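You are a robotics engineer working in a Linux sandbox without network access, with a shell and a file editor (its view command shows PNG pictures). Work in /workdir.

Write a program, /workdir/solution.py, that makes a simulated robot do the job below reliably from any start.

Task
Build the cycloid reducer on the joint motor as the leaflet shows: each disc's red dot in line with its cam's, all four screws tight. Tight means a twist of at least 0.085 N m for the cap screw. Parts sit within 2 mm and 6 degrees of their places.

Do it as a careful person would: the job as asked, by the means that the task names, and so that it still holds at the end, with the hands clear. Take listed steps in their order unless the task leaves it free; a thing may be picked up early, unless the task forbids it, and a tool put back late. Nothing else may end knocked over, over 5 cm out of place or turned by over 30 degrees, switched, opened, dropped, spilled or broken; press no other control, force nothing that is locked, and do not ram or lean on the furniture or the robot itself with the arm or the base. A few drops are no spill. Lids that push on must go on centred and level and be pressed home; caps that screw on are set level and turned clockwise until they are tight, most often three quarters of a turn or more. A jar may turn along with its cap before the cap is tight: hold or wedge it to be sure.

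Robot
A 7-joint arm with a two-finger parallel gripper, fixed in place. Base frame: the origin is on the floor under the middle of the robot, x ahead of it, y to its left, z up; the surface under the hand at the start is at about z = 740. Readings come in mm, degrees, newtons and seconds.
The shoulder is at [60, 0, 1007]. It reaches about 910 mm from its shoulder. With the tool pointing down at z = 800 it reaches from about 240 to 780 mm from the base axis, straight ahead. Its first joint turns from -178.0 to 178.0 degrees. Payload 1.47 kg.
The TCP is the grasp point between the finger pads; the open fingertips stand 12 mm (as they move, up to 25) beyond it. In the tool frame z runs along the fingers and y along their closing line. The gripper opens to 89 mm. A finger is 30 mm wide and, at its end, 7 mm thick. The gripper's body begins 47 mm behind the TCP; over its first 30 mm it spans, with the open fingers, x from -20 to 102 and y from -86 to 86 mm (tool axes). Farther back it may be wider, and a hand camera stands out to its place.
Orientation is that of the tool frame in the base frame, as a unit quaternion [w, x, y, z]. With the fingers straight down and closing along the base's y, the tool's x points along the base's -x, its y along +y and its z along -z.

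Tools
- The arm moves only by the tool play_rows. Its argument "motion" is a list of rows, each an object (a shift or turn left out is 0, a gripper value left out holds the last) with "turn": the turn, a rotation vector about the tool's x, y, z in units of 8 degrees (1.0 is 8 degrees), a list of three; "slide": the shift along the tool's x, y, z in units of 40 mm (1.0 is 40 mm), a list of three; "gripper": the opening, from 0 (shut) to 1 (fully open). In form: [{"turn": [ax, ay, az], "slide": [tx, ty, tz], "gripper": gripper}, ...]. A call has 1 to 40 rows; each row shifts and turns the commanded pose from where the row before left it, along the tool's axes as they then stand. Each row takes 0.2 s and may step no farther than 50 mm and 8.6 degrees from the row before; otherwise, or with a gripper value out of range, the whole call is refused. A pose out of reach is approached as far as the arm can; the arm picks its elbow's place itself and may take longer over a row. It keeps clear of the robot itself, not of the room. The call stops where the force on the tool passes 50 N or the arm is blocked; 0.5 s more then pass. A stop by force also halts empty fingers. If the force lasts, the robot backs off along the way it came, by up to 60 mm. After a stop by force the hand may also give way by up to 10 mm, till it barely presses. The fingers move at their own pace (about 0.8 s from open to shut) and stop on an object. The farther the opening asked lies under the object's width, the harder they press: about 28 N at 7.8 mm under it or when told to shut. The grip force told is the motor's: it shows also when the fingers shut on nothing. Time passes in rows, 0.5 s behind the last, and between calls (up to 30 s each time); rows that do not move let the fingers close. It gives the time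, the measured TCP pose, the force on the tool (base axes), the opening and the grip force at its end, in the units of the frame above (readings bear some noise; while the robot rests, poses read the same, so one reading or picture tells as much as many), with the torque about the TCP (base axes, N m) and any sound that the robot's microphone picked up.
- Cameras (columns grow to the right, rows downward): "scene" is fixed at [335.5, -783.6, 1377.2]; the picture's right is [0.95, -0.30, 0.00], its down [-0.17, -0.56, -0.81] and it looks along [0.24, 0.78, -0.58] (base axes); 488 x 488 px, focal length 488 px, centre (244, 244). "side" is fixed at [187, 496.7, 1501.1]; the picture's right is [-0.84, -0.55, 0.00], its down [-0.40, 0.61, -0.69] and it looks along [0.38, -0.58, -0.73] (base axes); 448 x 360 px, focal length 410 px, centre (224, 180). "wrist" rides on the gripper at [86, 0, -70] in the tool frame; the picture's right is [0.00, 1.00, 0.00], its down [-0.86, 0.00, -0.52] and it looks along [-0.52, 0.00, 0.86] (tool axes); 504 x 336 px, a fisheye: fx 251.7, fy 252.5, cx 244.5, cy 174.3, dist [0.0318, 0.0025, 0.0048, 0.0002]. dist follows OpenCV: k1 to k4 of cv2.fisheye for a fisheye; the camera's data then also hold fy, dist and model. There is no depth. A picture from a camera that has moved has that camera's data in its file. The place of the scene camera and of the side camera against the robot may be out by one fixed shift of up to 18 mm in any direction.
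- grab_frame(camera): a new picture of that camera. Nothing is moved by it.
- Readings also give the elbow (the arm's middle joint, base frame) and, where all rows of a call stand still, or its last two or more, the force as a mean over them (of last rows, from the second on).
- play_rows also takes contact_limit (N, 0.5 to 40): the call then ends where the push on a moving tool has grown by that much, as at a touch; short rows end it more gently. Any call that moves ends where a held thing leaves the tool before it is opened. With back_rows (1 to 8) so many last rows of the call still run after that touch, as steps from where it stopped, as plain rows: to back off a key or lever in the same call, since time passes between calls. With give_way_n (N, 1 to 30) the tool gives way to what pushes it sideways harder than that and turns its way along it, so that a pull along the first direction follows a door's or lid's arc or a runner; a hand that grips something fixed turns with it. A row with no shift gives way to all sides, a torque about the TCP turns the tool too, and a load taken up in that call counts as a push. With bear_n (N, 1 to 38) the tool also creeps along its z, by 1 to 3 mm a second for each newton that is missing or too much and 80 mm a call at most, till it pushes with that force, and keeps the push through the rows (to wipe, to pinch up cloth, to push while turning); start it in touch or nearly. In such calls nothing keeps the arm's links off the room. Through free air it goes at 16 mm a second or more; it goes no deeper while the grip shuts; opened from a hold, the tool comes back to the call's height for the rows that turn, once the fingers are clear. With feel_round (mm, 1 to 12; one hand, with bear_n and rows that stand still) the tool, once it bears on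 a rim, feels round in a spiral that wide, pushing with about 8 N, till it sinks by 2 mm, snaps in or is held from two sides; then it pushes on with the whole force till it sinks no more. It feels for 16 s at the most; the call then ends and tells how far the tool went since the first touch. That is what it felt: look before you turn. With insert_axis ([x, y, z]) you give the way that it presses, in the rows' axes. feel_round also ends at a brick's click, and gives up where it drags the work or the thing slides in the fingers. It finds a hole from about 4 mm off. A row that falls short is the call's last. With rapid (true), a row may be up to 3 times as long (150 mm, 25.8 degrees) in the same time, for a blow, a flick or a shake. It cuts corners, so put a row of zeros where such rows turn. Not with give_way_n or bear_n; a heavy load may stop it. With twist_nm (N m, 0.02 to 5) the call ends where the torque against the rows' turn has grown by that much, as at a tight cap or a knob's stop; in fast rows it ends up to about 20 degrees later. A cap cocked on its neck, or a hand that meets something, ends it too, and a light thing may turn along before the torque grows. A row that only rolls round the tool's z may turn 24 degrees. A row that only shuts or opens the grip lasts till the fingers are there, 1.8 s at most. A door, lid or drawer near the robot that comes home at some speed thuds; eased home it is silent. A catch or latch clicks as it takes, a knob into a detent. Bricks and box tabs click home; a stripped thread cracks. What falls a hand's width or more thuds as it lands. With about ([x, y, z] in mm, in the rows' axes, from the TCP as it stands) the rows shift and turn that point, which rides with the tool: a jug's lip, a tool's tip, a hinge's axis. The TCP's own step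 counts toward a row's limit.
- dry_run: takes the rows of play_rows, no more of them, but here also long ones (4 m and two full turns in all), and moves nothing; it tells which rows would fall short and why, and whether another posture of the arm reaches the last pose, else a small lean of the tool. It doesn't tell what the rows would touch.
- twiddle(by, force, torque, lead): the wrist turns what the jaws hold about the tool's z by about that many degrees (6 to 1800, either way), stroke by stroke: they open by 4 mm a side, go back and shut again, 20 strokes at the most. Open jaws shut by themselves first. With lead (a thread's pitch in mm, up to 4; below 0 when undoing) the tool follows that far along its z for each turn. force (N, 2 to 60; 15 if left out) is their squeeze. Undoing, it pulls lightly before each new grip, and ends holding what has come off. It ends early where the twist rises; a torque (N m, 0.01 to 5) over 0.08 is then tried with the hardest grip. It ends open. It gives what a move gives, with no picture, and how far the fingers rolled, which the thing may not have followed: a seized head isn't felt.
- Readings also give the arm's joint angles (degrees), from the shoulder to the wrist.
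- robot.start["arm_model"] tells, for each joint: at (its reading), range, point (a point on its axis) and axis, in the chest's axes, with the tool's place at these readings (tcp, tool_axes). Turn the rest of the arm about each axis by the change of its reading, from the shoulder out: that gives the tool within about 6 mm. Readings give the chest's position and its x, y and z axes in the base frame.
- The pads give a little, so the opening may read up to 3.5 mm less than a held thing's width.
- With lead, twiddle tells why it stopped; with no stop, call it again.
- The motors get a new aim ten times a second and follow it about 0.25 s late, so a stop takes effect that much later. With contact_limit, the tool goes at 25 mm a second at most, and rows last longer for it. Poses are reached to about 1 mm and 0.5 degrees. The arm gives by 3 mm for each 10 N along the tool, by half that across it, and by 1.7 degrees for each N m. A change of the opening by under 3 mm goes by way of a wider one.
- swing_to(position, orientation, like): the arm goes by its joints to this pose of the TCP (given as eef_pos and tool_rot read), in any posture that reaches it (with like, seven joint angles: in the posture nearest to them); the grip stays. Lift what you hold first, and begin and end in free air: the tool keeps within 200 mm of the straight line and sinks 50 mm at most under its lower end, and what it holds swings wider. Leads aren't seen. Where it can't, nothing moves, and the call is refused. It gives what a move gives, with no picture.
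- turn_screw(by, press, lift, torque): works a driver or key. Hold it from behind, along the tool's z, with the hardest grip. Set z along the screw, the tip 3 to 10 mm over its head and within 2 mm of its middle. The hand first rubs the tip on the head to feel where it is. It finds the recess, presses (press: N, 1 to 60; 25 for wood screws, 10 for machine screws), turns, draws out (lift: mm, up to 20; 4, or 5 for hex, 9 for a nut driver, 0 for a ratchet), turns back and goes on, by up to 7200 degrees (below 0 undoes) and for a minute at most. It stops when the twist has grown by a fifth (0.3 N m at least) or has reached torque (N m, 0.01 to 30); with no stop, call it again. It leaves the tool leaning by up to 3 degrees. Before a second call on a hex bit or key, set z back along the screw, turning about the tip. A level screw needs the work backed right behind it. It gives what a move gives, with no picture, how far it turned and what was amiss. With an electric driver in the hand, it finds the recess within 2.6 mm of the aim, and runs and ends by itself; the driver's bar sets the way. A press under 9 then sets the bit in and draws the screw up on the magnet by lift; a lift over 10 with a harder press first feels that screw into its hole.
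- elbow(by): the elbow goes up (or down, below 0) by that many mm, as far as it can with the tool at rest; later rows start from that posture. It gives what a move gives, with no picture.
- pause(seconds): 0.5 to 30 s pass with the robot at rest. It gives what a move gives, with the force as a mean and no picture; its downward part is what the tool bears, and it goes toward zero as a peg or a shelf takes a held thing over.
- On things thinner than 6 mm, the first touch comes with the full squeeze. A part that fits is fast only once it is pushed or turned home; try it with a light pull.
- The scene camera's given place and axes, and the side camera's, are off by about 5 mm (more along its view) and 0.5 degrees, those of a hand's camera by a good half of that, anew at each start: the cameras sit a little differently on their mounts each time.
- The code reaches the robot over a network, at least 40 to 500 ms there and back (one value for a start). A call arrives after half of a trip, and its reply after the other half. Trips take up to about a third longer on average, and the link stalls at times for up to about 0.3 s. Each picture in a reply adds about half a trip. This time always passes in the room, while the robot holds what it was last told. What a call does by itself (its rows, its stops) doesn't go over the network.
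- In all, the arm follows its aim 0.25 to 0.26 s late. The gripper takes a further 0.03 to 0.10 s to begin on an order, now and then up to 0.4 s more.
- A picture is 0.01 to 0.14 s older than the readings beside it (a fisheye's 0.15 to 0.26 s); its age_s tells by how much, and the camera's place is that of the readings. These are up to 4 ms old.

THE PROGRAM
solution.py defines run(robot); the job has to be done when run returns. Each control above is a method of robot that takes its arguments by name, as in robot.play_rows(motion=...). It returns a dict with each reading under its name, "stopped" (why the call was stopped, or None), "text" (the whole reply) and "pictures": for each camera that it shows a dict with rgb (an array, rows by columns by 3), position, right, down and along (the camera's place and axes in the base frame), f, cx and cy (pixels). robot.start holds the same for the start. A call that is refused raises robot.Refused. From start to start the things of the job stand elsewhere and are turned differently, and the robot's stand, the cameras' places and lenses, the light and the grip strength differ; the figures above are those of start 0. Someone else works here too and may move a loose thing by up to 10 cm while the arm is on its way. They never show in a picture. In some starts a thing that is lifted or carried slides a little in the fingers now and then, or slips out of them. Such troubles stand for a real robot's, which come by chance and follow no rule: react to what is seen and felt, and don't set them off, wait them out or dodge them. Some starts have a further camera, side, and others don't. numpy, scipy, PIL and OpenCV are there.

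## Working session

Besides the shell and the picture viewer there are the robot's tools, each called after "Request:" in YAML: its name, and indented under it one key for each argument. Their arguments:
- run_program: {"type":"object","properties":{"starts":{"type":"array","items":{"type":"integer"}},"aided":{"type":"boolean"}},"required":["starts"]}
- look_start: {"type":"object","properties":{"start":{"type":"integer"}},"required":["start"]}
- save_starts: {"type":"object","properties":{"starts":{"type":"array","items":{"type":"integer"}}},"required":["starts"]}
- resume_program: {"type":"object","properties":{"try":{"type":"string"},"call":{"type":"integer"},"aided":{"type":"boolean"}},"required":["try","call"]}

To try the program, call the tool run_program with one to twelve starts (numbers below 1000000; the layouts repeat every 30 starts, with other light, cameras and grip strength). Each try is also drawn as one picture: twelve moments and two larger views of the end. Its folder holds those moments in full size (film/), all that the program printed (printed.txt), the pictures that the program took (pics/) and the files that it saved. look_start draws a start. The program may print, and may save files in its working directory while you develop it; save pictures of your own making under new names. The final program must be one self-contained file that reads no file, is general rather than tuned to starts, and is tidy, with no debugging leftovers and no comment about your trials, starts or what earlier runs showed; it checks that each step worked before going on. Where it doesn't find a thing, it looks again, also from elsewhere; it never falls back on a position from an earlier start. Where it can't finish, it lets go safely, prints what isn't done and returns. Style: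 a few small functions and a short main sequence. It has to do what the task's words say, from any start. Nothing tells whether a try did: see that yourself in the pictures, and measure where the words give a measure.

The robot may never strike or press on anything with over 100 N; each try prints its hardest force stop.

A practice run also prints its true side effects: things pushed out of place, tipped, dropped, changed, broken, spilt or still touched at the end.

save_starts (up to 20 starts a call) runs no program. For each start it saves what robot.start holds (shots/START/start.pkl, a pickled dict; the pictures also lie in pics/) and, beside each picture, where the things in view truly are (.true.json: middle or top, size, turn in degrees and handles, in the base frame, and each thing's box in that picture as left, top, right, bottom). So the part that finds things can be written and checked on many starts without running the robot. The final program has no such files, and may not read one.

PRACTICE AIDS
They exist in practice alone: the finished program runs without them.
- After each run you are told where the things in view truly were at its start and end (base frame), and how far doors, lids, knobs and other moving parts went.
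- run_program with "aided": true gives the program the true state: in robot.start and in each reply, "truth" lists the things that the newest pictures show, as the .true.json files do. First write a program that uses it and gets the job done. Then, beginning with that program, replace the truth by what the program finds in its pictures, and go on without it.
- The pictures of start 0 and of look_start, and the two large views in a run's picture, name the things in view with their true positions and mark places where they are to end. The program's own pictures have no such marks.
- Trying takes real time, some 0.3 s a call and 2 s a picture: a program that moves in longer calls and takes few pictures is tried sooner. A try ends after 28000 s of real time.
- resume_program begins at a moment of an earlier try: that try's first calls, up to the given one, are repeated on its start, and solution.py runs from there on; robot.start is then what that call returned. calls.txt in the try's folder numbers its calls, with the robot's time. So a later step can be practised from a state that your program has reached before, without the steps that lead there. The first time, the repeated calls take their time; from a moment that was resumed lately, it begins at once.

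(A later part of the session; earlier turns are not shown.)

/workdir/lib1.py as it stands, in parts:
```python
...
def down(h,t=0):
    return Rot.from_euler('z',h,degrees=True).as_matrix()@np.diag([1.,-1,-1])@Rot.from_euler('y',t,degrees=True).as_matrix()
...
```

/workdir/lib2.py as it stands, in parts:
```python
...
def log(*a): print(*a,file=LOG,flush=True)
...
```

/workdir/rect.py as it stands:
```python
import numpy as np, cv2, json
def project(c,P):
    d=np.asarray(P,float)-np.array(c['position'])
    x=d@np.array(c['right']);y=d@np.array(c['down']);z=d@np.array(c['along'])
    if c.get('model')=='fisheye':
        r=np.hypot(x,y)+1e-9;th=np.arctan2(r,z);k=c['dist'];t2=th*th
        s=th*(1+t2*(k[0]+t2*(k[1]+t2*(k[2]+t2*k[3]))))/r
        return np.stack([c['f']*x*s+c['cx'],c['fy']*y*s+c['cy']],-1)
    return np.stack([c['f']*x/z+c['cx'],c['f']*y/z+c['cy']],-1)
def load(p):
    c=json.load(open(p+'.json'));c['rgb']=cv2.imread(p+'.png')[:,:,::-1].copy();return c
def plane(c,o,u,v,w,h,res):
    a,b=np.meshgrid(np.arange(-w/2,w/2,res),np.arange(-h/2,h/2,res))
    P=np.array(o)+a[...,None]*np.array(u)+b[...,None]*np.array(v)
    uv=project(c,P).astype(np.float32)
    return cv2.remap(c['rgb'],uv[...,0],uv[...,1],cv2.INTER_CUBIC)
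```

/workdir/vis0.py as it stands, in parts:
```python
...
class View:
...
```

View /workdir/v/a.png

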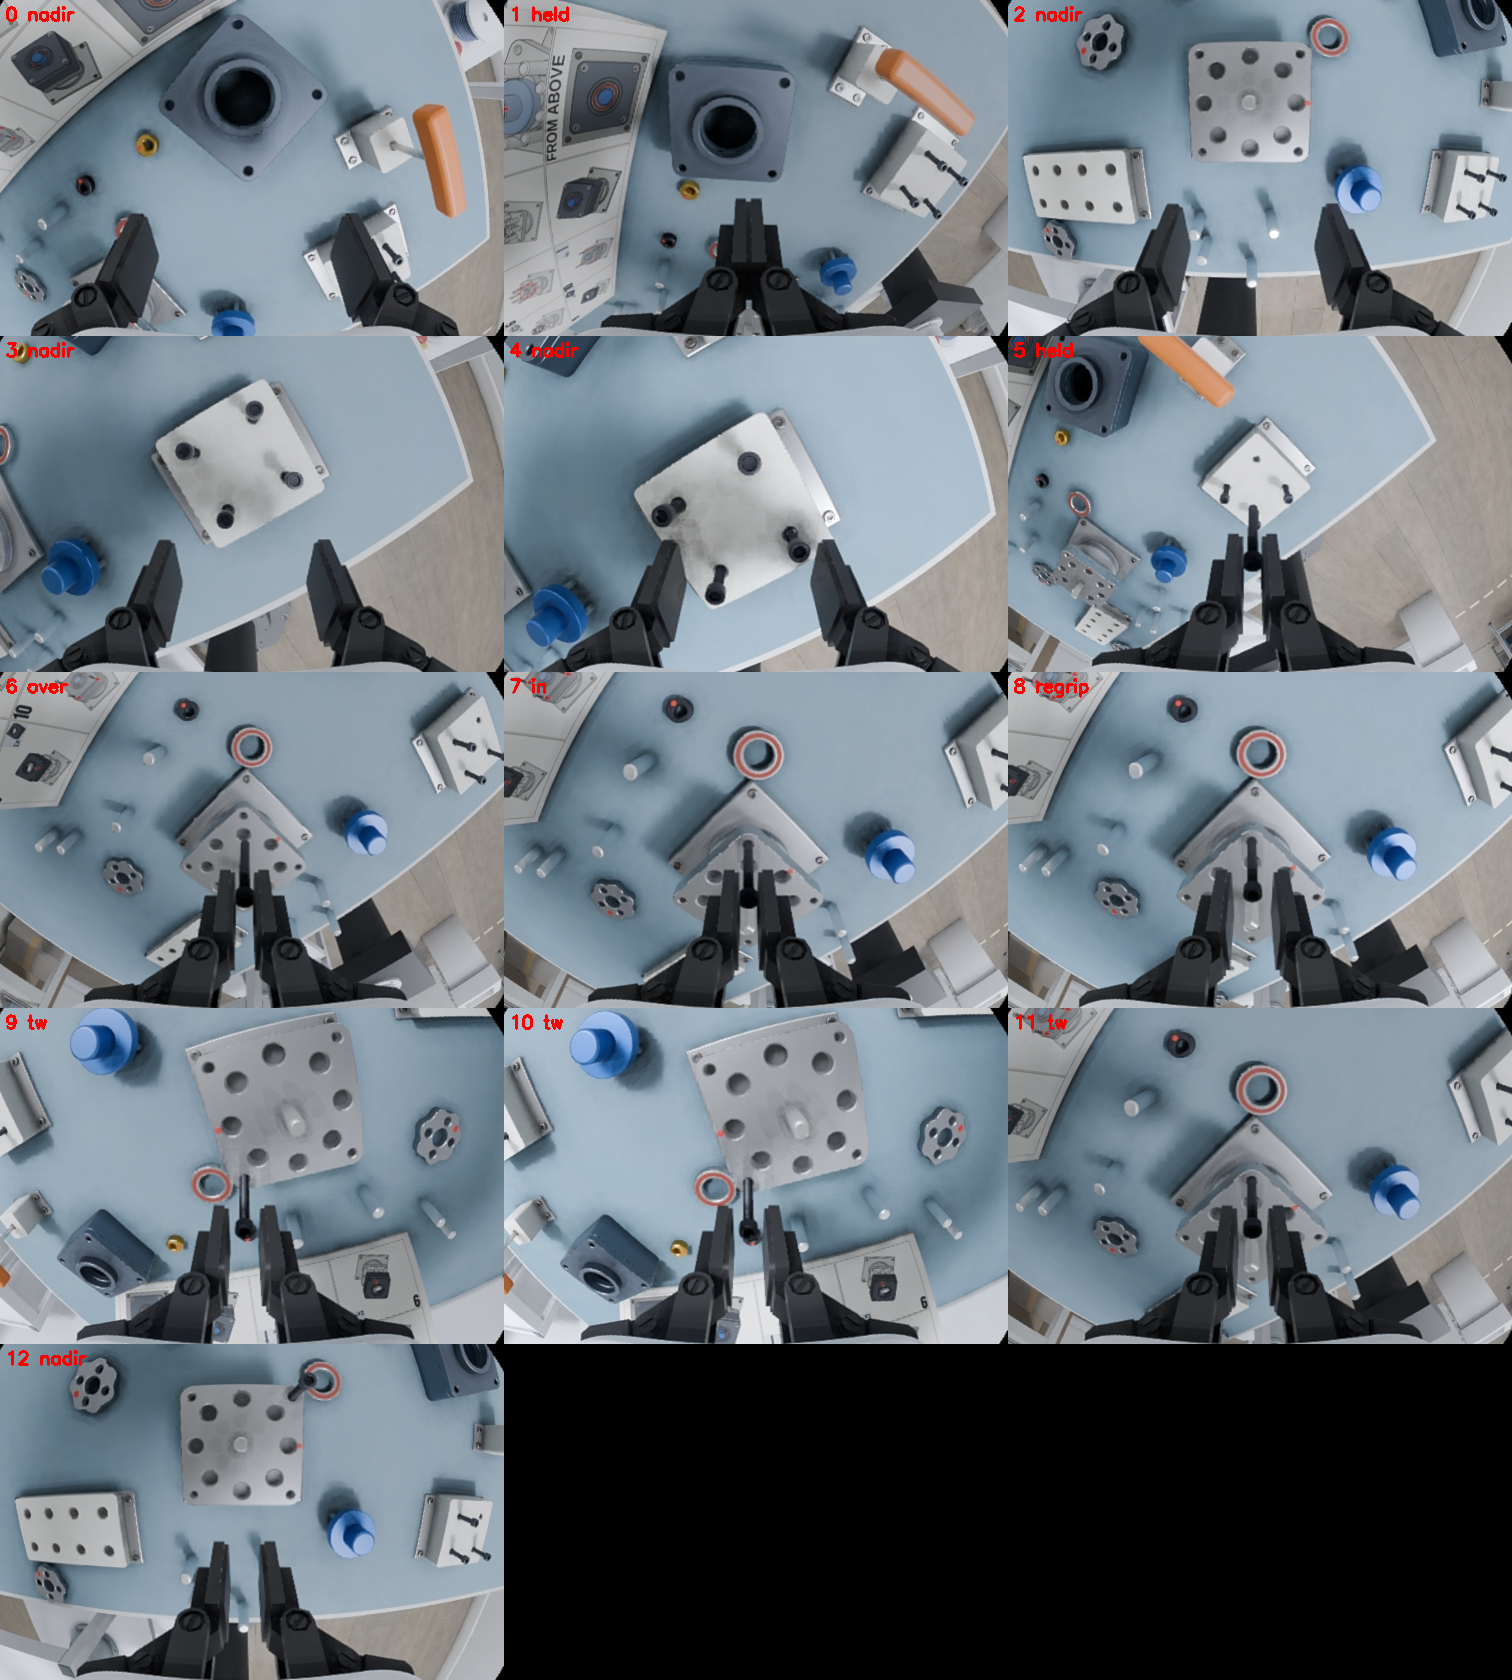

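```bash
cd /workdir; cat > t.py <<'E'
import json,numpy as np,pickle,cv2
from rect import *
for s in range(30):
    T=json.load(open(f'shots/{s}/pics/000_scene.true.json'))['things']
    P=np.array([t['centre'] for t in T]); az=np.degrees(np.arctan2(P[:,1],P[:,0]-60)); r=np.hypot(P[:,0]-60,P[:,1])
    st=pickle.load(open(f'shots/{s}/start.pkl','rb')); c=st['pictures']['scene']
    A,Rr=np.meshgrid(np.radians(np.arange(-120,120,1.)),np.arange(330,830,5.))
    G=np.stack([60+Rr*np.cos(A),Rr*np.sin(A),740+0*A],-1); uv=project(c,G).astype(np.float32)
    I=cv2.remap(c['rgb'],uv[...,0],uv[...,1],cv2.INTER_LINEAR).astype(float)+1
    front=((G-np.array(c['position']))@np.array(c['along']))>0
    m=front&(np.log(I[...,2]/I[...,0])>.13)&(np.log(I[...,1]/I[...,0])>.09)&(I.sum(2)>150)
    a=np.degrees(A[m]); 
    far=[(t['name'].split()[-1],int(x)) for t,x in zip(T,r) if x>705]
    print(s,len(T),'az %d..%d'%(az.min(),az.max()),'r %d..%d'%(r.min(),r.max()),'table %d %d %d'%tuple(np.percentile(a,[1,50,99])),'scr',[int(x) for t,x in zip(T,r) if 'screw' in t['name']],far, np.round(st['eef_pos']).astype(int).tolist())
E
python3 t.py
```

```text
0 16 az -37..27 r 371..742 table -48 -6 39 scr [607] [('cam', 712), ('roller', 742), ('roller', 710), ('cover', 737)] [388, -253, 1052]
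1 16 az 6..99 r 317..715 table -3 44 101 scr [460] [('cam', 715)] [268, 404, 1081]
2 16 az 6..68 r 285..767 table -12 33 67 scr [285] [('disc', 767), ('roller', 720), ('roller', 758)] [142, 397, 1122]
3 16 az 16..80 r 416..818 table 9 49 82 scr [572] [('cam', 727), ('cam', 818), ('disc', 714), ('roller', 706), ('bearing', 750)] [249, 457, 1103]
4 16 az -37..33 r 399..715 table -51 1 45 scr [607] [('roller', 715)] [448, -40, 1034]
5 16 az -45..33 r 424..802 table -47 12 39 scr [647] [('cam', 712), ('cam', 761), ('roller', 756), ('flange', 802), ('bearing', 730)] [424, -141, 1075]
6 16 az 15..97 r 345..762 table 2 52 104 scr [460] [('roller', 762)] [241, 377, 1054]
7 16 az -50..41 r 322..613 table -33 -14 39 scr [568] [] [380, 95, 1076]
8 16 az -37..30 r 380..779 table -34 -12 29 scr [607] [('cam', 726), ('disc', 779)] [405, 224, 1029]
9 16 az 15..97 r 285..752 table -6 50 104 scr [460] [('roller', 752)] [398, 308, 1050]
10 16 az -34..30 r 453..774 table -48 -7 36 scr [647] [('disc', 774), ('disc', 771), ('roller', 755)] [406, -77, 1088]
11 16 az -41..29 r 325..718 table -54 -1 46 scr [568] [('disc', 718)] [414, 63, 1044]
12 16 az -42..30 r 403..752 table -51 -4 44 scr [607] [('cam', 752), ('roller', 744)] [278, -409, 1122]
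13 16 az 25..90 r 440..789 table 7 52 96 scr [530] [('disc', 789), ('disc', 782), ('bearing', 744)] [388, 367, 1074]
14 16 az 22..82 r 477..804 table 6 47 89 scr [595] [('disc', 717), ('disc', 804), ('roller', 783), ('roller', 794), ('roller', 728), ('flange', 744)] [372, 383, 1063]
15 16 az -37..36 r 350..728 table -36 -11 21 scr [607] [('cam', 728), ('roller', 711), ('cover', 714)] [421, -100, 1024]
16 16 az -23..61 r 320..683 table -47 8 61 scr [418] [] [410, -100, 1099]
17 16 az 0..94 r 352..693 table -4 48 101 scr [460] [] [140, 369, 1108]
18 16 az 13..90 r 360..661 table 12 40 86 scr [528] [] [433, 137, 1047]
19 16 az -34..28 r 422..812 table -49 -2 40 scr [647] [('cam', 808), ('roller', 812), ('roller', 708), ('roller', 714), ('roller', 749), ('cover', 747)] [355, -375, 1041]
20 16 az -34..28 r 441..800 table -38 -3 38 scr [647] [('cam', 706), ('disc', 759), ('cam', 800), ('roller', 795), ('roller', 745), ('bearing', 776)] [432, 309, 1110]
21 16 az 16..79 r 418..765 table 1 41 86 scr [572] [('cam', 737), ('disc', 765), ('disc', 740)] [418, 55, 1095]
22 16 az 15..99 r 348..763 table 20 46 104 scr [460] [('roller', 763)] [385, 71, 1061]
23 16 az 18..87 r 342..786 table 20 58 85 scr [504] [('cam', 786), ('cam', 730), ('roller', 715), ('roller', 710)] [382, 373, 1086]
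24 16 az 23..97 r 352..697 table 22 42 89 scr [484] [] [374, 115, 1126]
25 16 az 18..96 r 358..725 table 3 48 99 scr [504] [('disc', 725)] [390, 248, 1046]
26 16 az 1..90 r 378..757 table -5 47 98 scr [528] [('disc', 757)] [10, 359, 1056]
27 16 az 15..88 r 289..715 table 20 56 89 scr [460] [('roller', 715)] [405, 224, 1070]
28 16 az 16..87 r 419..776 table 27 33 44 scr [572] [('roller', 768), ('roller', 745), ('roller', 756), ('roller', 776), ('cover', 719)] [284, 311, 1034]
29 16 az -34..22 r 444..763 table -47 -3 40 scr [647] [('bearing', 763), ('cover', 710)] [391, 248, 1091]
```

```bash
cd /workdir; cat > t.py <<'E'
import pickle,cv2,numpy as np,sys,time
from vis0 import *
def plans(S,z,res=1.5):
    P=np.array([c['tcp'] for c in S]); cx,cy=P[:,:2].mean(0)
    x,y=np.meshgrid(np.arange(cx-450,cx+450,res),np.arange(cy-500,cy+500,res)); G=np.stack([x,y,x*0+z],-1)
    out=[]
    for c in S:
        v=View(c); uv=v.project(G).astype(np.float32)
        m=np.ones((336,504),np.float32); m[205:,20:170]=0; m[205:,320:470]=0; m[318:]=0
        I=cv2.remap(c['rgb'].astype(np.float32),uv[...,0],uv[...,1],cv2.INTER_LINEAR); ok=cv2.remap(m,uv[...,0],uv[...,1],cv2.INTER_LINEAR)>.99
        ok&=np.hypot(x-v.p[0],y-v.p[1])<1.2*(v.p[2]-z)
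        I[~ok]=np.nan; out.append(I)
    return np.array(out)
ims=[]
for s in (35,37,38):
    S=pickle.load(open(f'runs/006_start{s}/shots.pkl','rb'))
    t=time.time()
    ims.append(np.vstack([np.nan_to_num(np.nanmean(plans(S,z),0)) for z in (750,784)])); print(time.time()-t)
cv2.imwrite('v/a.png',np.hstack(ims)[:,:,::-1])
E
python3 t.py 2>/dev/null
```

```text
2.0938820838928223
2.0076441764831543
1.7820749282836914
```

View /workdir/v/a.png

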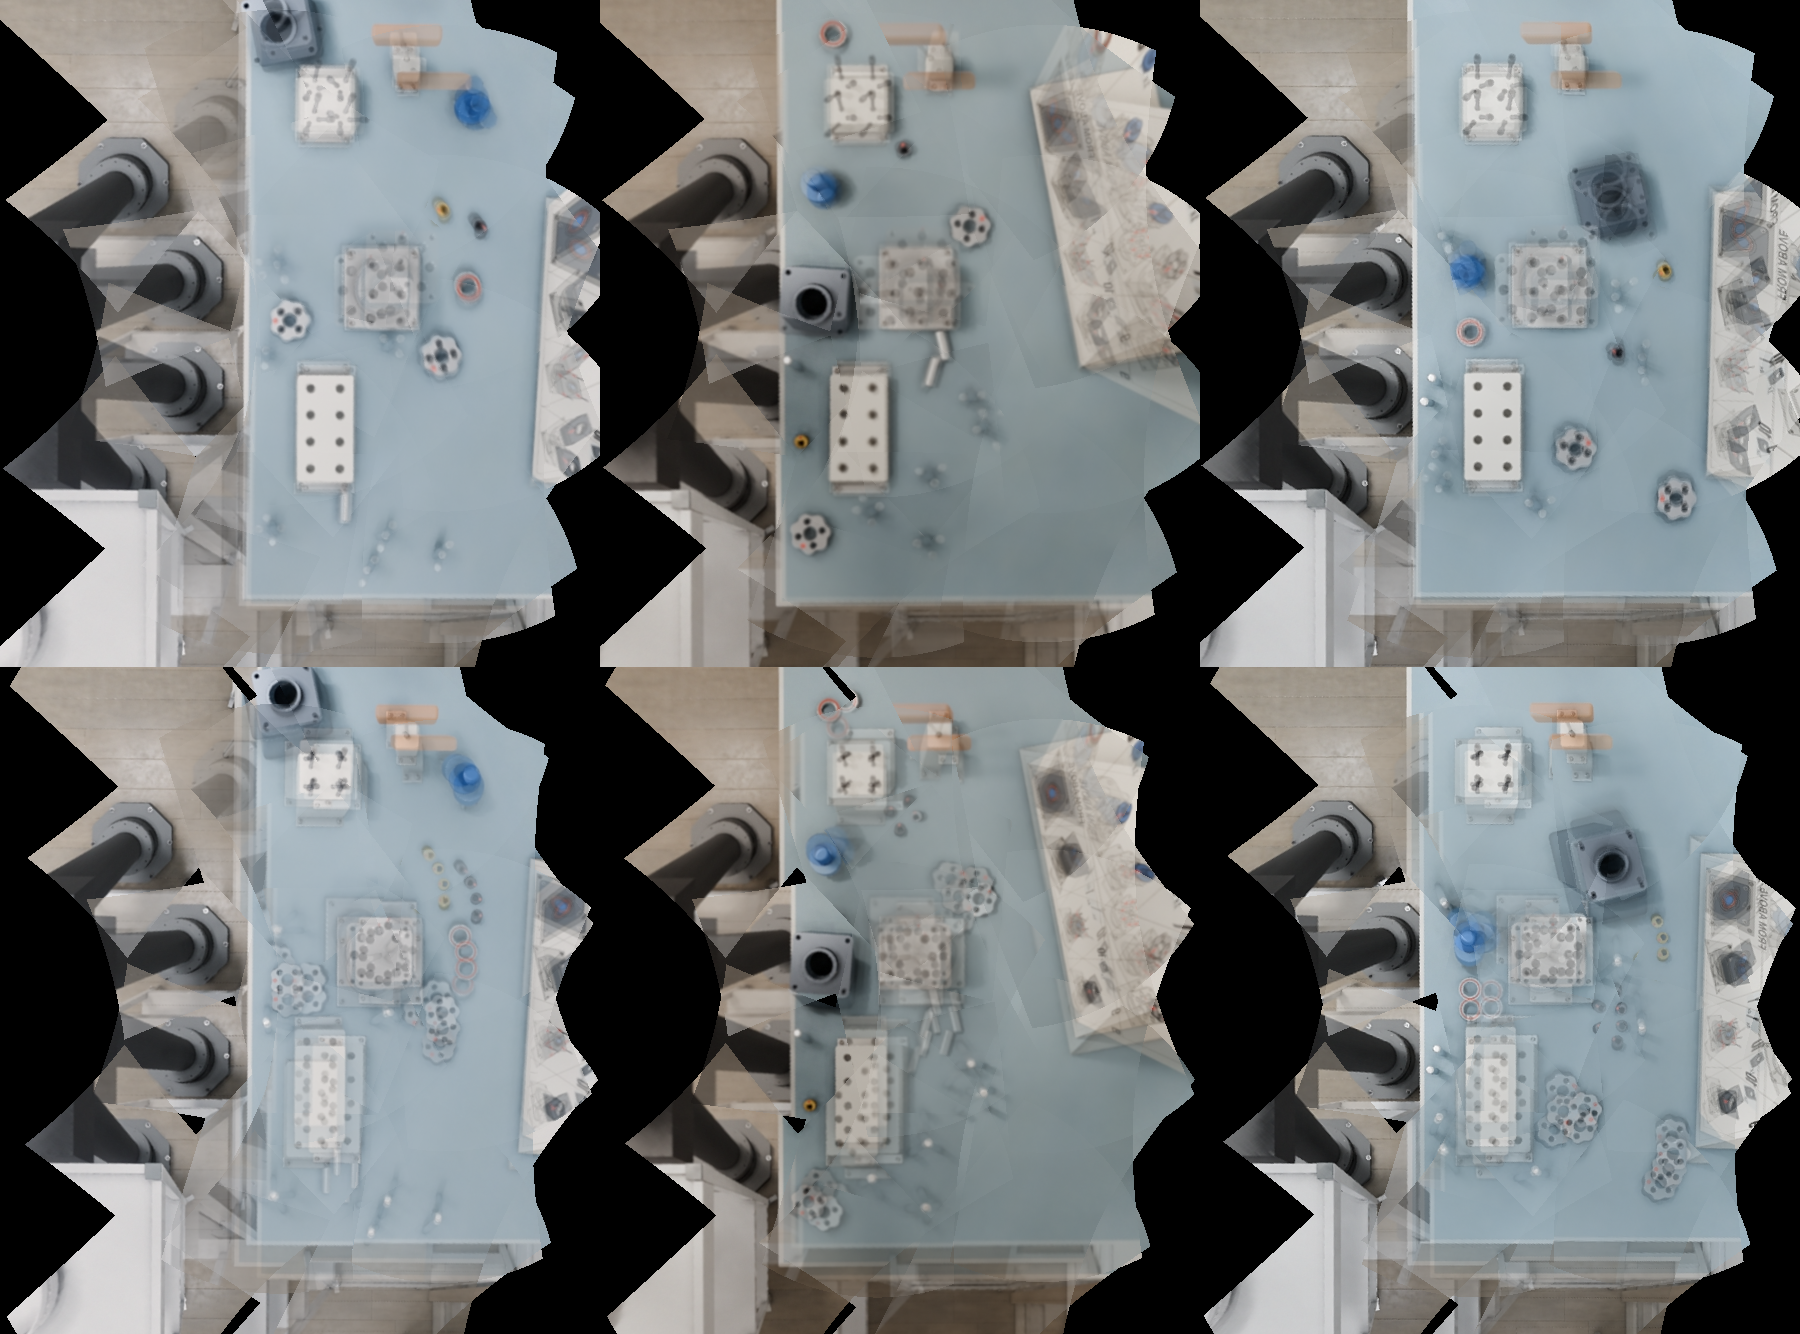

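```bash
cd /workdir; cat > t.py <<'E'
import json,numpy as np,pickle
for s in range(0,30):
    st=pickle.load(open(f'shots/{s}/start.pkl','rb')); T=json.load(open(f'shots/{s}/pics/000_scene.true.json'))['things']
    w=st['pictures']['wrist']
    print(s,st['chest position'],st['arm_model'][ 'joints'][1]['point'] if isinstance(st['arm_model'],dict) and 'joints' in st['arm_model'] else '',sorted({t['foot_top_z'][0] for t in T}),w['f'],w['cx'],w['cy'],w['rgb'].shape,st['tool_rot'],np.round(st['joint angles']).astype(int).tolist(),list(st['pictures'])[1:])
print(st['arm_model'])
E
python3 t.py | cut -c1-1500; ls runs/010_start0/pics | head -5; cat runs/010_start0/pics/$(ls runs/010_start0/pics | grep json | tail -1); head -12 runs/010_start0/calls.txt | cut -c1-200
```

```text
0 [0.0, -0.1, 1007.1]  [740.0, 744.0] 251.7 244.5 174.3 (336, 504, 3) [0.0, 0.0, 1.0, 0.0] [-39, -13, 1, 116, 0, 76, 142] ['wrist', 'side']
1 [0.1, 0.0, 1007.1]  [740.0, 744.0] 251.7 244.5 174.3 (336, 504, 3) [0.0, 0.0, 1.0, 0.0] [62, -5, 0, 103, 0, 81, -117] ['wrist', 'side']
2 [0.0, 0.1, 1006.9]  [740.0, 744.0] 251.7 244.5 174.3 (336, 504, 3) [0.0, 0.0, 1.0, 0.0] [78, -13, 0, 105, 0, 88, -102] ['wrist', 'side']
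3 [0.1, 0.2, 1007.1]  [740.0, 744.0] 251.7 244.5 174.3 (336, 504, 3) [0.0, 0.0, 1.0, 0.0] [67, 4, 0, 90, 0, 86, -112] ['wrist', 'side']
4 [0.2, -0.1, 1007.0]  [740.0, 744.0] 251.7 244.5 174.3 (336, 504, 3) [0.001, 0.001, 1.0, -0.001] [77, -48, -59, 120, -40, 90, -150] ['wrist', 'side']
5 [0.0, -0.2, 1006.9]  [738.0, 740.0, 744.0] 251.7 244.5 174.3 (336, 504, 3) [0.0, 0.0, 1.0, 0.0] [-39, -18, 15, 117, 5, 81, 155] ['wrist', 'side']
6 [-0.2, -0.0, 1007.3]  [740.0, 744.0] 251.7 244.5 174.3 (336, 504, 3) [0.0, 0.0, 1.0, 0.0] [60, -12, 4, 115, 1, 77, -116] ['wrist', 'side']
7 [0.1, 0.1, 1007.1]  [739.0, 740.0, 744.0] 251.7 244.5 174.3 (336, 504, 3) [0.0, 0.0, 1.0, 0.0] [68, -38, -36, 124, -21, 88, -141] ['wrist', 'side']
8 [-0.1, -0.2, 1006.9]  [740.0, 744.0] 251.7 244.5 174.3 (336, 504, 3) [0.0, 0.0, 1.0, 0.0] [53, -14, -18, 120, -4, 73, -143] ['wrist', 'side']
9 [-0.1, -0.0, 1007.1]  [740.0, 744.0] 251.7 244.5 174.3 (336, 504, 3) [0.0, 0.0, 1.0, 0.0] [42, -4, 0, 108, 0, 76, -138] ['wrist', 'side']
10 [-0.2, 0.0, 1007.0]  [739.0, 740.0, 744.0] 251.7 244.5 174.3 (336, 504, 3) [0.0, 0.0, 1.0, 0.0] [-95, -53, 50, 117, 38, 101, 128] ['wrist', 'side']
11 [-0.0, 0.0, 1006.7]  [740.0, 744.0] 251.7 244.5 174.3 (336, 504, 3) [0.0, 0.0, 1.0, 0.0] [76, -40, -48, 125, -29, 85, -142] ['wrist', 'side']
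12 [-0.0, -0.1, 1006.8]  [739.0, 740.0, 744.0] 251.7 244.5 174.3 (336, 504, 3) [0.0, 0.0, 1.0, 0.0] [-61, -2, -1, 94, 0, 88, 118] ['wrist', 'side']
13 [-0.2, -0.1, 1007.1]  [740.0, 744.0] 251.7 244.5 174.3 (336, 504, 3) [0.0, 0.0, 1.0, 0.0] [48, 3, 0, 96, 0, 81, -132] ['wrist', 'side']
14 [0.1, -0.1, 1007.0]  [738.0, 740.0, 744.0] 251.7 244.5 174.3 (336, 504, 3) [0.0, 0.0, 1.0, 0.0] [48, 3, 3, 98, 0, 79, -129] ['wrist', 'side']
15 [-0.0, -0.1, 1007.1]  [740.0, 744.0] 251.7 244.5 174.3 (336, 504, 3) [0.0, 0.0, 1.0, 0.0] [-36, -21, 18, 128, 7, 73, 158] ['wrist', 'side']
16 [-0.1, 0.0, 1006.9]  [740.0, 744.0] 251.7 244.5 174.3 (336, 504, 3) [0.0, 0.0, 1.0, 0.0] [-95, -46, 50, 114, 34, 98, 130] ['wrist', 'side']
17 [-0.1, -0.1, 1007.2]  [740.0, 744.0] 251.7 244.5 174.3 (336, 504, 3) [0.0, 0.0, 1.0, 0.0] [77, -19, 0, 113, 0, 86, -102] ['wrist', 'side']
18 [-0.1, 0.1, 1007.2]  [738.0, 740.0, 744.0] 251.7 244.5 174.3 (336, 504, 3) [0.0, 0.0, 1.0, 0.0] [86, -30, -52, 119, -24, 81, -139] ['wrist', 'side']
19 [0.1, 0.0, 1007.0]  [740.0, 744.0] 251.7 244.5 174.3 (336, 504, 3) [0.0, 0.0, 1.0, 0.0] [-52, 0, 0, 105, 0, 75, 128] ['wrist', 'side']
20 [-0.2, 0.1, 1007.0]  [740.0, 744.0] 251.7 244.5 174.3 (336, 504, 3) [0.0, 0.0, 1.0, 0.0] [37, 2, 2, 91, 0, 87, -140] ['wrist', 'side']
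21 [0.3, 0.1, 1007.2]  [740.0, 744.0] 251.7 244.5 174.3 (336, 504, 3) [0.0, 0.0, 1.0, 0.0] [82, -43, -49, 116, -31, 95, -140] ['wrist', 'side']
22 [0.3, -0.0, 1007.0]  [740.0, 744.0] 251.7 244.5 174.3 (336, 504, 3) [0.001, 0.0, 1.0, 0.0] [74, -44, -42, 127, -28, 89, -139] ['wrist', 'side']
23 [0.1, -0.0, 1007.0]  [740.0, 744.0] 251.7 244.5 174.3 (336, 504, 3) [0.0, 0.0, 1.0, 0.0] [49, 3, 0, 94, 0, 83, -131] ['wrist', 'side']
24 [0.1, -0.1, 1006.9]  [740.0, 744.0] 251.7 244.5 174.3 (336, 504, 3) [0.0, -0.001, 1.0, 0.0] [72, -35, -35, 115, -19, 95, -139] ['wrist', 'side']
25 [0.2, 0.1, 1007.0]  [740.0, 744.0] 251.7 244.5 174.3 (336, 504, 3) [0.0, 0.0, 1.0, 0.0] [44, -13, -6, 117, -1, 75, -142] ['wrist', 'side']
26 [0.1, 0.1, 1007.0]  [740.0, 744.0] 251.7 244.5 174.3 (336, 504, 3) [0.0, 0.0, 1.0, 0.0] [97, -23, 1, 125, 0, 78, -82] ['wrist', 'side']
27 [0.3, -0.1, 1006.8]  [740.0, 744.0] 251.7 244.5 174.3 (336, 504, 3) [0.0, 0.0, 1.0, 0.0] [51, -14, -16, 114, -4, 80, -144] ['wrist', 'side']
28 [-0.1, 0.0, 1007.1]  [740.0, 744.0] 251.7 244.5 174.3 (336, 504, 3) [0.0, 0.0, 1.0, 0.0] [54, -18, 0, 125, 0, 74, -126] ['wrist', 'side']
29 [0.0, -0.0, 1007.2]  [740.0, 744.0] 251.7 244.5 174.3 (336, 504, 3) [0.0, 0.0, 1.0, 0.0] [44, -13, -6, 110, -1, 83, -142] ['wrist', 'side']
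{'at': [43.52, -12.59, -5.84, 109.75, -1.3, 82.77, -142.03], 'range': [[-175.0, 175.0], [-116.0, 118.0], [-175.0, 175.0], [-3.0, 181.0], [-175.0, 175.0], [-95.0, 178.0], [-175.0, 175.0]], 'point': [[60.0, 0.0, 0.0], [60.0, 0.0, 0.0], [13.7, -44.0, 286.0], [54.3, -12.7, 297.3], [330.9, 201.0, 331.1], [330.9, 201.0, 331.1], [390.8, 247.7, 234.1]], 'axis': [[0.0, 0.0, 1.0], [-0.6886, 0.7251, 0.0], [-0.158, -0.1501, 0.976], [-0.613, 0.7898, 0.0222], [0.782, 0.6105, -0.1258], [-0.6154, 0.7882, -0.0003], [0.0003, -0.0002, -1.0]], 'slides': [False, False, False, False, False, False, False], 'tcp': [390.9, 247.7, 84.3], 'tool_axes': [[-1.0, -0.0003, -0.0003], [-0.0003, 1.0, -0.0002], [0.0003, -0.0002, -1.0]]}
000_scene.json
000_scene.png
000_side.json
000_side.png
000_wrist.json
{"position": [605.4, -71.5, 988.9], "right": [0.0015, -1.0, -0.0023], "down": [-0.9622, -0.002, 0.2722], "along": [-0.2722, 0.0019, -0.9622], "f": 251.7, "cx": 244.5, "cy": 174.3, "fy": 252.5, "dist": [0.0318, 0.0025, 0.0048, 0.0002], "model": "fisheye", "age_s": 0.228}1 3.5 s swing_to
2 5.3 s play_rows
3 5.4 s grab_frame
4 7.0 s play_rows
5 8.8 s play_rows
6 10.3 s play_rows
7 11.9 s play_rows
8 12.6 s play_rows
9 14.2 s play_rows
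10 15.5 s play_rows
11 16.6 s play_rows
12 17.6 s play_rows
```

```bash
mkdir -p /workdir/src; cd /workdir; cat > src/a.py <<'E'
"""Builds the cycloid reducer on the joint motor. Lengths are in mm, angles in degrees."""
import cv2
import numpy as np
from scipy.optimize import least_squares
from scipy.spatial.transform import Rotation

TABLE, PLATE = 740.0, 802.0
SHOULDER = np.array([60.0, 0.0, 1007.0])
CAMERA = np.array([86.0, 0.0, -70.0])


# ---------------------------------------------------------------- geometry

def unit(angle):
    return np.stack([np.cos(np.radians(angle)), np.sin(np.radians(angle))], -1)


def bearing_of(vector):
    return np.degrees(np.arctan2(vector[1], vector[0]))


def wrap(angle, period=360):
    return (angle + period / 2) % period - period / 2


def azimuth(point):
    return bearing_of(point[:2] - SHOULDER[:2])


def at(xy, z):
    xy = np.asarray(xy, float)
    return np.concatenate([xy[..., :2], np.broadcast_to(z, xy.shape[:-1])[..., None]], -1)


def around(count, start=0.0):
    return unit(start + np.arange(count) * 360 / count)


def hand_axes(heading, tilt=0.0):
    """Fingers down, the camera's side towards heading, the fingers tilted to that side."""
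    return Rotation.from_euler('ZYX', [heading, -tilt, 180], degrees=True).as_matrix()


def finger_reach(opening):
    """How far the fingertips stand beyond the TCP."""
    return np.sqrt(56.7 ** 2 - ((opening - 17) / 2) ** 2) - 31.7


E
cat > src/b.py <<'E'
# ---------------------------------------------------------------- pictures

class View:
    """A picture with its camera; mount is the camera's small turn and shift on its seat."""

    def __init__(self, picture, mount, opening=None):
        self.picture, self.mount = picture, mount
        self.log = np.log(picture['rgb'].astype(np.float32) + 8)
        row, column = np.indices(self.log.shape[:2])
        self.clear = picture['rgb'].max(2) > 0
        if opening is not None:
            self.clear &= (row < 190) | (abs(column - picture['cx']) > 25 + opening + row - 190) & (row < 315)

    def place(self):
        axes = np.column_stack([self.picture[name] for name in ('right', 'down', 'along')])
        turn = Rotation.from_rotvec(self.mount[:3], degrees=True).as_matrix()
        return self.picture['position'] + axes @ self.mount[3:], axes @ turn

    def project(self, points):
        lens, (position, axes) = self.picture, self.place()
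        x, y, z = np.moveaxis((points - position) @ axes, -1, 0)
        scale = 1 / np.maximum(z, 1e-3)
        if 'dist' in lens:
            off_axis = np.hypot(x, y) + 1e-9
            angle = np.arctan2(off_axis, z)
            scale = angle * np.polyval([*lens['dist'][::-1], 1], angle ** 2) / off_axis
        return np.stack([lens['f'] * x * scale + lens['cx'],
                         lens.get('fy', lens['f']) * y * scale + lens['cy']], -1)

    def sample(self, points):
        """Brightness, warmth and redness at these points, and whether they are in sight."""
        pixels = self.project(points).astype(np.float32)
        colour = cv2.remap(self.log, pixels, None, cv2.INTER_CUBIC, borderMode=cv2.BORDER_REPLICATE)
        return colour @ TONES, cv2.remap(self.clear.astype(np.uint8), pixels, None, cv2.INTER_NEAREST) > 0


TONES = np.float32([[1 / 3, 1, 1], [1 / 3, 0, -2], [1 / 3, -1, 1]])


def grid(middle, half, step):
    line = np.arange(-half, half + step / 2, step)
    return np.stack(np.meshgrid(middle[0] + line, middle[1] + line), -1)


def disc_kernel(outer, inner=-1.0, step=1.0):
    distance = np.linalg.norm(grid((0, 0), np.ceil(outer / step) * step, step), axis=2)
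    return ((distance <= outer) & (distance > inner)).astype(np.uint8)


def shifted(image, offset):
    """The image as seen from offset (in cells) beside each cell."""
    return cv2.warpAffine(image, np.float32([[1, 0, -offset[0]], [0, 1, -offset[1]]]), image.shape[1::-1],
                          borderMode=cv2.BORDER_REPLICATE)


def blend(views, cells, z, score):
    """Mean over the views of a score of their plans at height z; views from straight above count most."""
    total, weight = 0, 0
    for view in views:
        position = view.place()[0]
        tones, seen = view.sample(at(cells, z))
        slant = np.linalg.norm(cells - position[:2], axis=2) / (position[2] - z)
        share = seen * np.exp(-2 * slant ** 2)
        total, weight = total + share * score(*cv2.split(tones)), weight + share
    return (total / (weight + 0.1)).astype(np.float32)


E
cat > t.py <<'E'
import pickle,time
exec(open('src/a.py').read()+open('src/b.py').read())
from lib1 import down
print(abs(down(30,20)-hand_axes(30,20)).max())
def find_plate(views,cells):
    step=cells[0,1,0]-cells[0,0,0]
    def holes(light,warm,red):
        return np.minimum(cv2.morphologyEx(cv2.GaussianBlur(light,(0,0),2/step),cv2.MORPH_BLACKHAT,disc_kernel(9,step=step)),.25)
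    dark=blend(views,cells,PLATE,holes)
    best=0
    sc=np.array([np.sort([shifted(dark,o*35/step) for o in around(8,a)],0)[:3].mean(0)-np.mean([shifted(dark,o*35/step) for o in around(8,a+22.5)],0) for a in np.arange(0,45,5)])
    k,i,j=np.unravel_index(sc.argmax(),sc.shape)
    s2=sc.max(0); s2[np.linalg.norm(cells-cells[i,j],axis=2)<25]=0
    return cells[i,j],k*5,sc.max(),s2.max()
for s in range(30,42):
    S=pickle.load(open(f'runs/006_start{s}/shots.pkl','rb'))
    V=[View(c,np.zeros(6),89) for c in S]
    t=time.time(); mid=np.mean([c['tcp'][:2] for c in S],0)
    print(s,find_plate(V,grid(mid,500,2.)),time.time()-t)
E
python3 t.py
```

```text
1.249000902703301e-16
30 (array([599.55, -66.13]), np.int64(0), np.float32(0.21005316), np.float32(0.043817393)) 1.0025718212127686
31 (array([336.23, 376.19]), np.int64(0), np.float32(0.23093817), np.float32(0.03189541)) 0.9021766185760498
32 (array([406.43, 332.47]), np.int64(0), np.float32(0.2295966), np.float32(0.05921027)) 0.8705353736877441
33 (array([446.22, 420.26]), np.int64(0), np.float32(0.21686284), np.float32(0.04803299)) 1.0092716217041016
34 (array([607.57, -70.2 ]), np.int64(0), np.float32(0.2188559), np.float32(0.04400024)) 0.9403564929962158
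35 (array([657.46, -68.18]), np.int64(0), np.float32(0.15771675), np.float32(0.034763277)) 0.887387752532959
36 (array([334.02, 375.99]), np.int64(0), np.float32(0.2282449), np.float32(0.046852827)) 0.9194209575653076
37 (array([557.33, -70.05]), np.int64(0), np.float32(0.22428711), np.float32(0.043023326)) 0.9851741790771484
38 (array([605.38, -72.31]), np.int64(0), np.float32(0.20921448), np.float32(0.031966783)) 0.9576084613800049
39 (array([336.21, 376.22]), np.int64(0), np.float32(0.18855444), np.float32(0.027578004)) 0.9583134651184082
40 (array([657.43, -69.89]), np.int64(0), np.float32(0.1830049), np.float32(0.045247786)) 0.992664098739624
41 (array([559.15, -68.05]), np.int64(0), np.float32(0.22411786), np.float32(0.027758291)) 0.9090516567230225
```

```bash
cd /workdir; python3 - <<'E'
s=open('src/b.py').read()
s=s.replace("""        self.log = np.log(picture['rgb'].astype(np.float32) + 8)
        row, column = np.indices(self.log.shape[:2])
""","""        row, column = np.indices(picture['rgb'].shape[:2])
""")
s=s.replace('''        """Brightness, warmth and redness at these points, and whether they are in sight."""''','''        """The colours at these points, and whether they are in sight."""''')
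s=s.replace("""        colour = cv2.remap(self.log, pixels, None, cv2.INTER_CUBIC, borderMode=cv2.BORDER_REPLICATE)
        return colour @ TONES, cv2.remap(self.clear.astype(np.uint8), pixels, None, cv2.INTER_NEAREST) > 0


TONES = np.float32([[1 / 3, 1, 1], [1 / 3, 0, -2], [1 / 3, -1, 1]])
""","""        colour = cv2.remap(np.float32(self.picture['rgb']), pixels, None, cv2.INTER_CUBIC)
        return colour.clip(0), cv2.remap(np.uint8(self.clear), pixels, None, cv2.INTER_NEAREST) > 0


def tones(colour):
    \"\"\"Brightness, warmth (red over blue) and redness (against yellow), as logarithms.\"\"\"
    red, green, blue = np.moveaxis(np.log(np.float32(colour) + 8), -1, 0)
    return (red + green + blue) / 3, red - blue, red - 2 * green + blue
""")
s=s.replace("tones, seen = view.sample","colour, seen = view.sample").replace("score(*cv2.split(tones))","score(*tones(colour))")
s+='''def edge_offsets(view, points, normals, reach):
    """How far along its normal the strongest edge lies from each point."""
    offsets = np.arange(-reach - 0.3, reach + 0.35, 0.1)
    colour = view.sample(points[:, None] + offsets[:, None] * normals[:, None])[0]
    slope = np.gradient(cv2.GaussianBlur(np.sqrt(colour + 10), (0, 1), 3), axis=1)
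    return offsets[3:-3][np.linalg.norm(slope, axis=2)[:, 3:-3].argmax(1)]


def fit_circle(view, middle, z, radius, reach=1.5):
    """Middle of a level round edge near the one given, and the misfit."""
    normals = around(36)
    for span in (reach, 1.0, 1.0):
        offsets = edge_offsets(view, at(middle + radius * normals, z), at(normals, 0), span)
        fit = least_squares(lambda q: normals @ q[:2] + q[2] - offsets, np.zeros(3), loss='cauchy', f_scale=0.3)
        middle = middle + fit.x[:2]
    return middle, np.median(abs(fit.fun))


def table_direction(view):
    """Azimuth of the middle of the blue table top."""
    light, warm, _ = tones(view.picture['rgb'])
    white = np.median(warm[light > np.percentile(light, 75)])
    angles = np.arange(-150.0, 150.0)
    colour, seen = view.sample(at(SHOULDER[:2] + np.arange(330, 830, 5)[:, None, None] * unit(angles), TABLE))
    blue = seen & (tones(colour)[1] < white - 0.12)
    return np.percentile(angles[np.nonzero(blue)[1]], [3, 97]).mean()


def find_plate(views, cells):
    """Middle and turn (within 45 degrees) of the ring of eight holes in the motor's plate, and its score."""
    step = cells[0, 1, 0] - cells[0, 0, 0]

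    def pits(light, warm, red):
        light = cv2.GaussianBlur(light, (0, 0), 2 / step)
        return cv2.morphologyEx(light, cv2.MORPH_BLACKHAT, disc_kernel(9, step=step)).clip(0, 0.25)

    def ring(turn):
        return np.sort([shifted(dark, way * 35 / step) for way in around(8, turn)], 0)

    dark, turns = blend(views, cells, PLATE, pits), np.arange(0, 45, 3)
    score = np.array([ring(turn)[:3].mean(0) - ring(turn + 22.5).mean(0) for turn in turns])
    k, row, column = np.unravel_index(score.argmax(), score.shape)
    return cells[row, column], turns[k], score.max()


def plate_holes(middle, turn):
    """Roller holes, then screw holes."""
    return middle + np.vstack([35 * around(8, turn), 53.03 * around(4, turn + 45)])


def calibrate(views, middle, turn):
    """Fits the plate's place and the hand camera's mount (shared by the views) to the plate's holes."""
    mount, radii = views[0].mount, [6.9] * 8 + [3.6] * 4
    state = np.r_[mount, middle, turn, PLATE - 0.5]

    def misfit(q):
        mount[:] = q[:6]
        errors = [view.project(at(plate_holes(q[6:8], q[8]), q[9])) - found for view, found in zip(views, pixels)]
        return np.r_[np.ravel(errors) / 0.3, q[:3] / 0.3, q[3:6] / 2.5, (q[9] - PLATE + 0.5) / 0.5]

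    for reach in (2.5, 1.5, 1.0):
        pixels = []
        for view in views:
            holes = plate_holes(state[6:8], state[8])
            if reach > 2:
                holes += find_plate([view], grid(middle, 60, 1.0))[0] - middle
            found = [fit_circle(view, hole, state[9], radius, reach)[0] for hole, radius in zip(holes, radii)]
            pixels.append(view.project(at(found, state[9])))
        state = least_squares(misfit, state, loss='soft_l1').x
    return state[6:8], state[8], np.median(abs(misfit(state))) * 0.3, state[9]


'''
open('src/b.py','w').write(s)
E
cat > src/c.py <<'E'
# ---------------------------------------------------------------- arm

class Arm:
    """The robot's calls, with the last readings at hand."""

    def __init__(self, robot):
        self.robot, self.mount = robot, np.zeros(6)
        self.read(robot.start)

    def read(self, reply):
        w, x, y, z = reply['tool_rot']
        self.reply, self.tcp, self.width = reply, np.array(reply['eef_pos'], float), reply['grip_width']
        self.axes = Rotation.from_quat([x, y, z, w]).as_matrix()
        self.heading = bearing_of(self.axes[:2, 1]) + 90
        self.tilt = np.degrees(np.arctan2(self.axes[2, 0], -self.axes[2, 2]))
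        return reply['stopped']

    def play(self, rows, **options):
        return self.read(self.robot.play_rows(motion=rows, **options))

    def move(self, tcp, heading=None, tilt=0.0, opening=None, step=45, rest=0, **options):
        """Goes in a straight line, rolling the way that keeps the last joint in its range."""
        heading = self.heading if heading is None else heading
        first = azimuth(self.tcp) + wrap(self.heading - azimuth(self.tcp))
        last = azimuth(tcp) + wrap(heading - azimuth(tcp))
        way = tcp - self.tcp
        count = int(max(np.linalg.norm(way) / step, np.hypot(last - first, tilt - self.tilt) / 7.5)) + 1
        rows, axes = [], self.axes
        for share in np.arange(1, count + 1) / count:
            after = hand_axes(first + share * (last - first), self.tilt + share * (tilt - self.tilt))
            rows.append({'slide': (way @ axes / count / 40).tolist(),
                         'turn': (Rotation.from_matrix(axes.T @ after).as_rotvec(degrees=True) / 8).tolist()})
            axes = after
        if opening is not None:
            rows[0]['gripper'] = opening / 89
        rows += [{}] * rest
        return any(self.play(rows[i:i + 40], **options) for i in range(0, len(rows), 40))

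    def grip(self, opening):
        self.play([{'gripper': opening / 89}])

    def unwind(self):
        """Takes the posture with the elbow up and the camera outwards."""
        way = azimuth(self.tcp)
        x, y, z, w = Rotation.from_matrix(hand_axes(way)).as_quat().tolist()
        place = at(SHOULDER[:2] + 400 * unit(way), 1030).tolist()
        self.read(self.robot.swing_to(position=place, orientation=[w, x, y, z], like=[way, 0, 0, 110, 0, 70, 0]))

    def look(self):
        return View(self.robot.grab_frame(camera='wrist')['pictures']['wrist'], self.mount, self.width)

    def look_from(self, eye, heading, tilt):
        self.move(eye - hand_axes(heading, tilt) @ CAMERA, heading, tilt, rest=1)
        return self.look()


E
cat > src/dev.py <<'E'
import pickle
LOG=open('log.txt','w')
def log(*a): print(*[np.round(x,2) if isinstance(x,(np.ndarray,float,np.floating)) else x for x in a],file=LOG,flush=True)
SHOTS=[]; TAG=['']
def _look(self):
    r=self.robot.grab_frame(camera='wrist'); c=r['pictures']['wrist']
    c.update(tcp=self.tcp,R=self.axes,tag=TAG[0],truth=r.get('truth'),width=self.width,mount=self.mount.copy(),t=self.reply['t']); SHOTS.append(c)
    return View(c,self.mount,self.width)
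Arm.look=_look
def save(): pickle.dump(SHOTS,open('shots.pkl','wb'))
E
cat > exp.py <<'E'
def survey(arm,way):
    views=[]
    for radius,tilt,angles in ((400,15,range(-50,51,25)),(510,20,range(45,-46,-18)),(620,30,range(-48,49,16))):
        for angle in angles:
            arm.move(at(SHOULDER[:2]+radius*unit(way+angle),935),way+angle,tilt,opening=0,rest=1)
            views.append(arm.look())
    return views
def run(robot):
    try: go(robot)
    finally: save()
def go(robot):
    arm=Arm(robot); T=robot.start['truth']; T=T['things'] if isinstance(T,dict) else T
    way=table_direction(View(robot.start['pictures']['scene'],np.zeros(6))); log('way',way)
    arm.unwind(); log(arm.reply['joint angles'])
    TAG[0]='survey'; V=survey(arm,way); log(arm.reply['joint angles'],arm.reply['t'])
    M,turn,sc=find_plate(V,grid(SHOULDER[:2]+520*unit(way),500,2.)); log('plate',M,turn,sc)
    az=azimuth(M); TAG[0]='calib'; C=[]
    for rel,off,z,t in ((0,0,1030,15),(0,0,960,15),(70,20,950,5),(140,30,950,0),(0,55,945,0),(-70,20,950,5),(-140,30,950,0)):
        C.append(arm.look_from(at(M+off*unit(az+rel),z+10),az+rel,t)); log(arm.tcp,arm.reply['joint angles'],arm.reply['stopped'])
    M,turn,_=find_plate(C[:2],grid(M,70,1.)); log(M,turn,_)
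    log('calib',*calibrate(C,M,turn),arm.mount)
    P=sorted(T,key=lambda t:azimuth(np.array(t['centre'])))
    for t in P:
        c=np.array(t['centre']); TAG[0]=t['name']; r=np.linalg.norm(c[:2]-SHOULDER[:2])
        arm.look_from(at(c,985),azimuth(c),20); SHOTS[-1]['thing']=t; log(t['name'],r,arm.tcp,arm.reply['joint angles'],arm.reply['stopped'])
    def room(t): return min(np.linalg.norm(np.array(t['centre'][:2])-q) for q in [M]+[np.array(u['centre'][:2]) for u in T if u is not t])
    for name,w,tip in (('roller',12,771),('disc',59,742),('cam',20,742),('flange',24,780)):
        cand=[t for t in T if name in t['name'] and not t['tilt'] and np.linalg.norm(np.array(t['centre'][:2])-SHOULDER[:2])<690 and room(t)>(95 if name!='roller' else 75) and (name!='roller' or t['centre'][2]<764)]
        if not cand: continue
        t=max(cand,key=room); c=np.array(t['centre'][:2]); h=azimuth(c); TAG[0]='held '+name
        if name=='disc': h=h+wrap(t['yaw']-90-h,360/14)
        z=tip+finger_reach(w)
        arm.move(at(c,900),h,opening=w+12); arm.move(at(c,z+45),h); 
        if arm.move(at(c,z),h,step=5,contact_limit=5): log('blocked',name); arm.move(at(c,920),h); continue
        arm.grip(0); p=arm.tcp
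        for q,hh in ((at(c,z),h),(at(c,920),h),(at(M,930),az+60),(at(SHOULDER[:2]+450*unit(way+30),930),way),(at(M,930),az-60),(at(c,920),h)):
            st=arm.move(q,hh,rest=1); arm.look(); U=SHOTS[-1]['truth']; U=U['things'] if isinstance(U,dict) else U
            U=[u for u in U if u['name']==t['name']]; u=min(U,key=lambda u:np.linalg.norm(u['centre']-arm.tcp)) if U else None
            log('held',name,arm.reply['t'],arm.width,u and np.round((u['centre']-arm.tcp)@arm.axes,1),u and round(wrap(u['yaw']-arm.heading)),u and u['tilt'],arm.reply['stopped'])
        arm.move(at(c,z+10),h); arm.move(at(c,z-1),h,step=2,contact_limit=4); arm.grip(w+12); arm.move(at(c,920),h)
E
cat src/a.py src/b.py src/c.py src/dev.py exp.py > solution.py
cat > t.py <<'E'
import pickle,time
exec(open('src/a.py').read()+open('src/b.py').read())
print([round(table_direction(View(pickle.load(open(f'shots/{s}/start.pkl','rb'))['pictures']['scene'],np.zeros(6)))) for s in range(30)])
S=pickle.load(open('runs/005_start0/shots.pkl','rb'))[:9]; m=np.zeros(6)
V=[View(c['pictures']['wrist'],m,89) for c in S]; t=time.time()
M,turn,sc=find_plate(V[:2],grid([600,-70],70,1.)); print(M,turn,sc,calibrate(V,M,turn),m,time.time()-t)
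print(type(pickle.load(open('runs/006_start30/shots.pkl','rb'))[0]['truth']))
E
python3 t.py
```

```text
[-2, 48, 28, 48, -4, -6, 52, -4, -2, 50, -6, -4, -2, 52, 48, -6, 8, 49, 47, -4, -2, 45, 50, 50, 52, 51, 46, 48, 50, -4]
[ 670. -100.] 42 0.05304727 (array([ 643.29130243, -110.8462238 ]), np.float64(42.68331504779011), np.float64(0.7158754723824927), np.float64(773.6272062744437)) [28.66251661 -2.78171764 -0.06785775 48.08334937 56.54665392 35.26498629] 5.157415151596069
<class 'list'>
```

```bash
cd /workdir; cat > t.py <<'E'
import pickle,time
exec(open('src/a.py').read()+open('src/b.py').read())
S=pickle.load(open('runs/005_start0/shots.pkl','rb'))[:9]; m=np.zeros(6)
V=[View(c['pictures']['wrist'],m,89) for c in S]; t=time.time()
for v in V: print(v.place()[0],v.project(np.array([606,-70,802.])),find_plate([v],grid([600,-70],70,1.)))
cv2.imwrite('v/a.png',np.hstack([v.sample(at(grid([600,-70],70,1.),802))[0] for v in V])[:,:,::-1])
E
python3 t.py
```

```text
[ 602.  -156.8  915.3] [237.59533985 201.83570331] (array([ 616., -117.]), np.int64(6), np.float32(0.014296383))
[ 669.5 -130.7  914.6] [249.82502251 203.80772652] (array([ 670., -100.]), np.int64(42), np.float32(0.038990527))
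[692.7 -70.8 914.8] [243.45488223 203.08374245] (array([659., -73.]), np.int64(33), np.float32(0.02758118))
[668.7  -9.8 915. ] [241.32865454 203.50958575] (array([663., -42.]), np.int64(6), np.float32(0.060836375))
[607.2  16.5 914.8] [242.61042152 202.1268312 ] (array([620., -27.]), np.int64(30), np.float32(0.056458272))
[546.2  -9.4 914.8] [242.66460535 200.91687487] (array([569., -32.]), np.int64(0), np.float32(0.0087342085))
[692.8 -71.  968.6] [244.47693697 158.23300246] (array([613., -72.]), np.int64(0), np.float32(0.1922715))
[608.2 -70.8 952.8] [243.64030966 176.81172763] (array([647., -96.]), np.int64(12), np.float32(0.0144002875))
[735.1 -68.8 882.5] [246.60748247 182.89811481] (array([660., -60.]), np.int64(9), np.float32(0.013644276))[ WARN:0@1.220] global loadsave.cpp:1063 imwrite_ Unsupported depth image for selected encoder is fallbacked to CV_8U.
```

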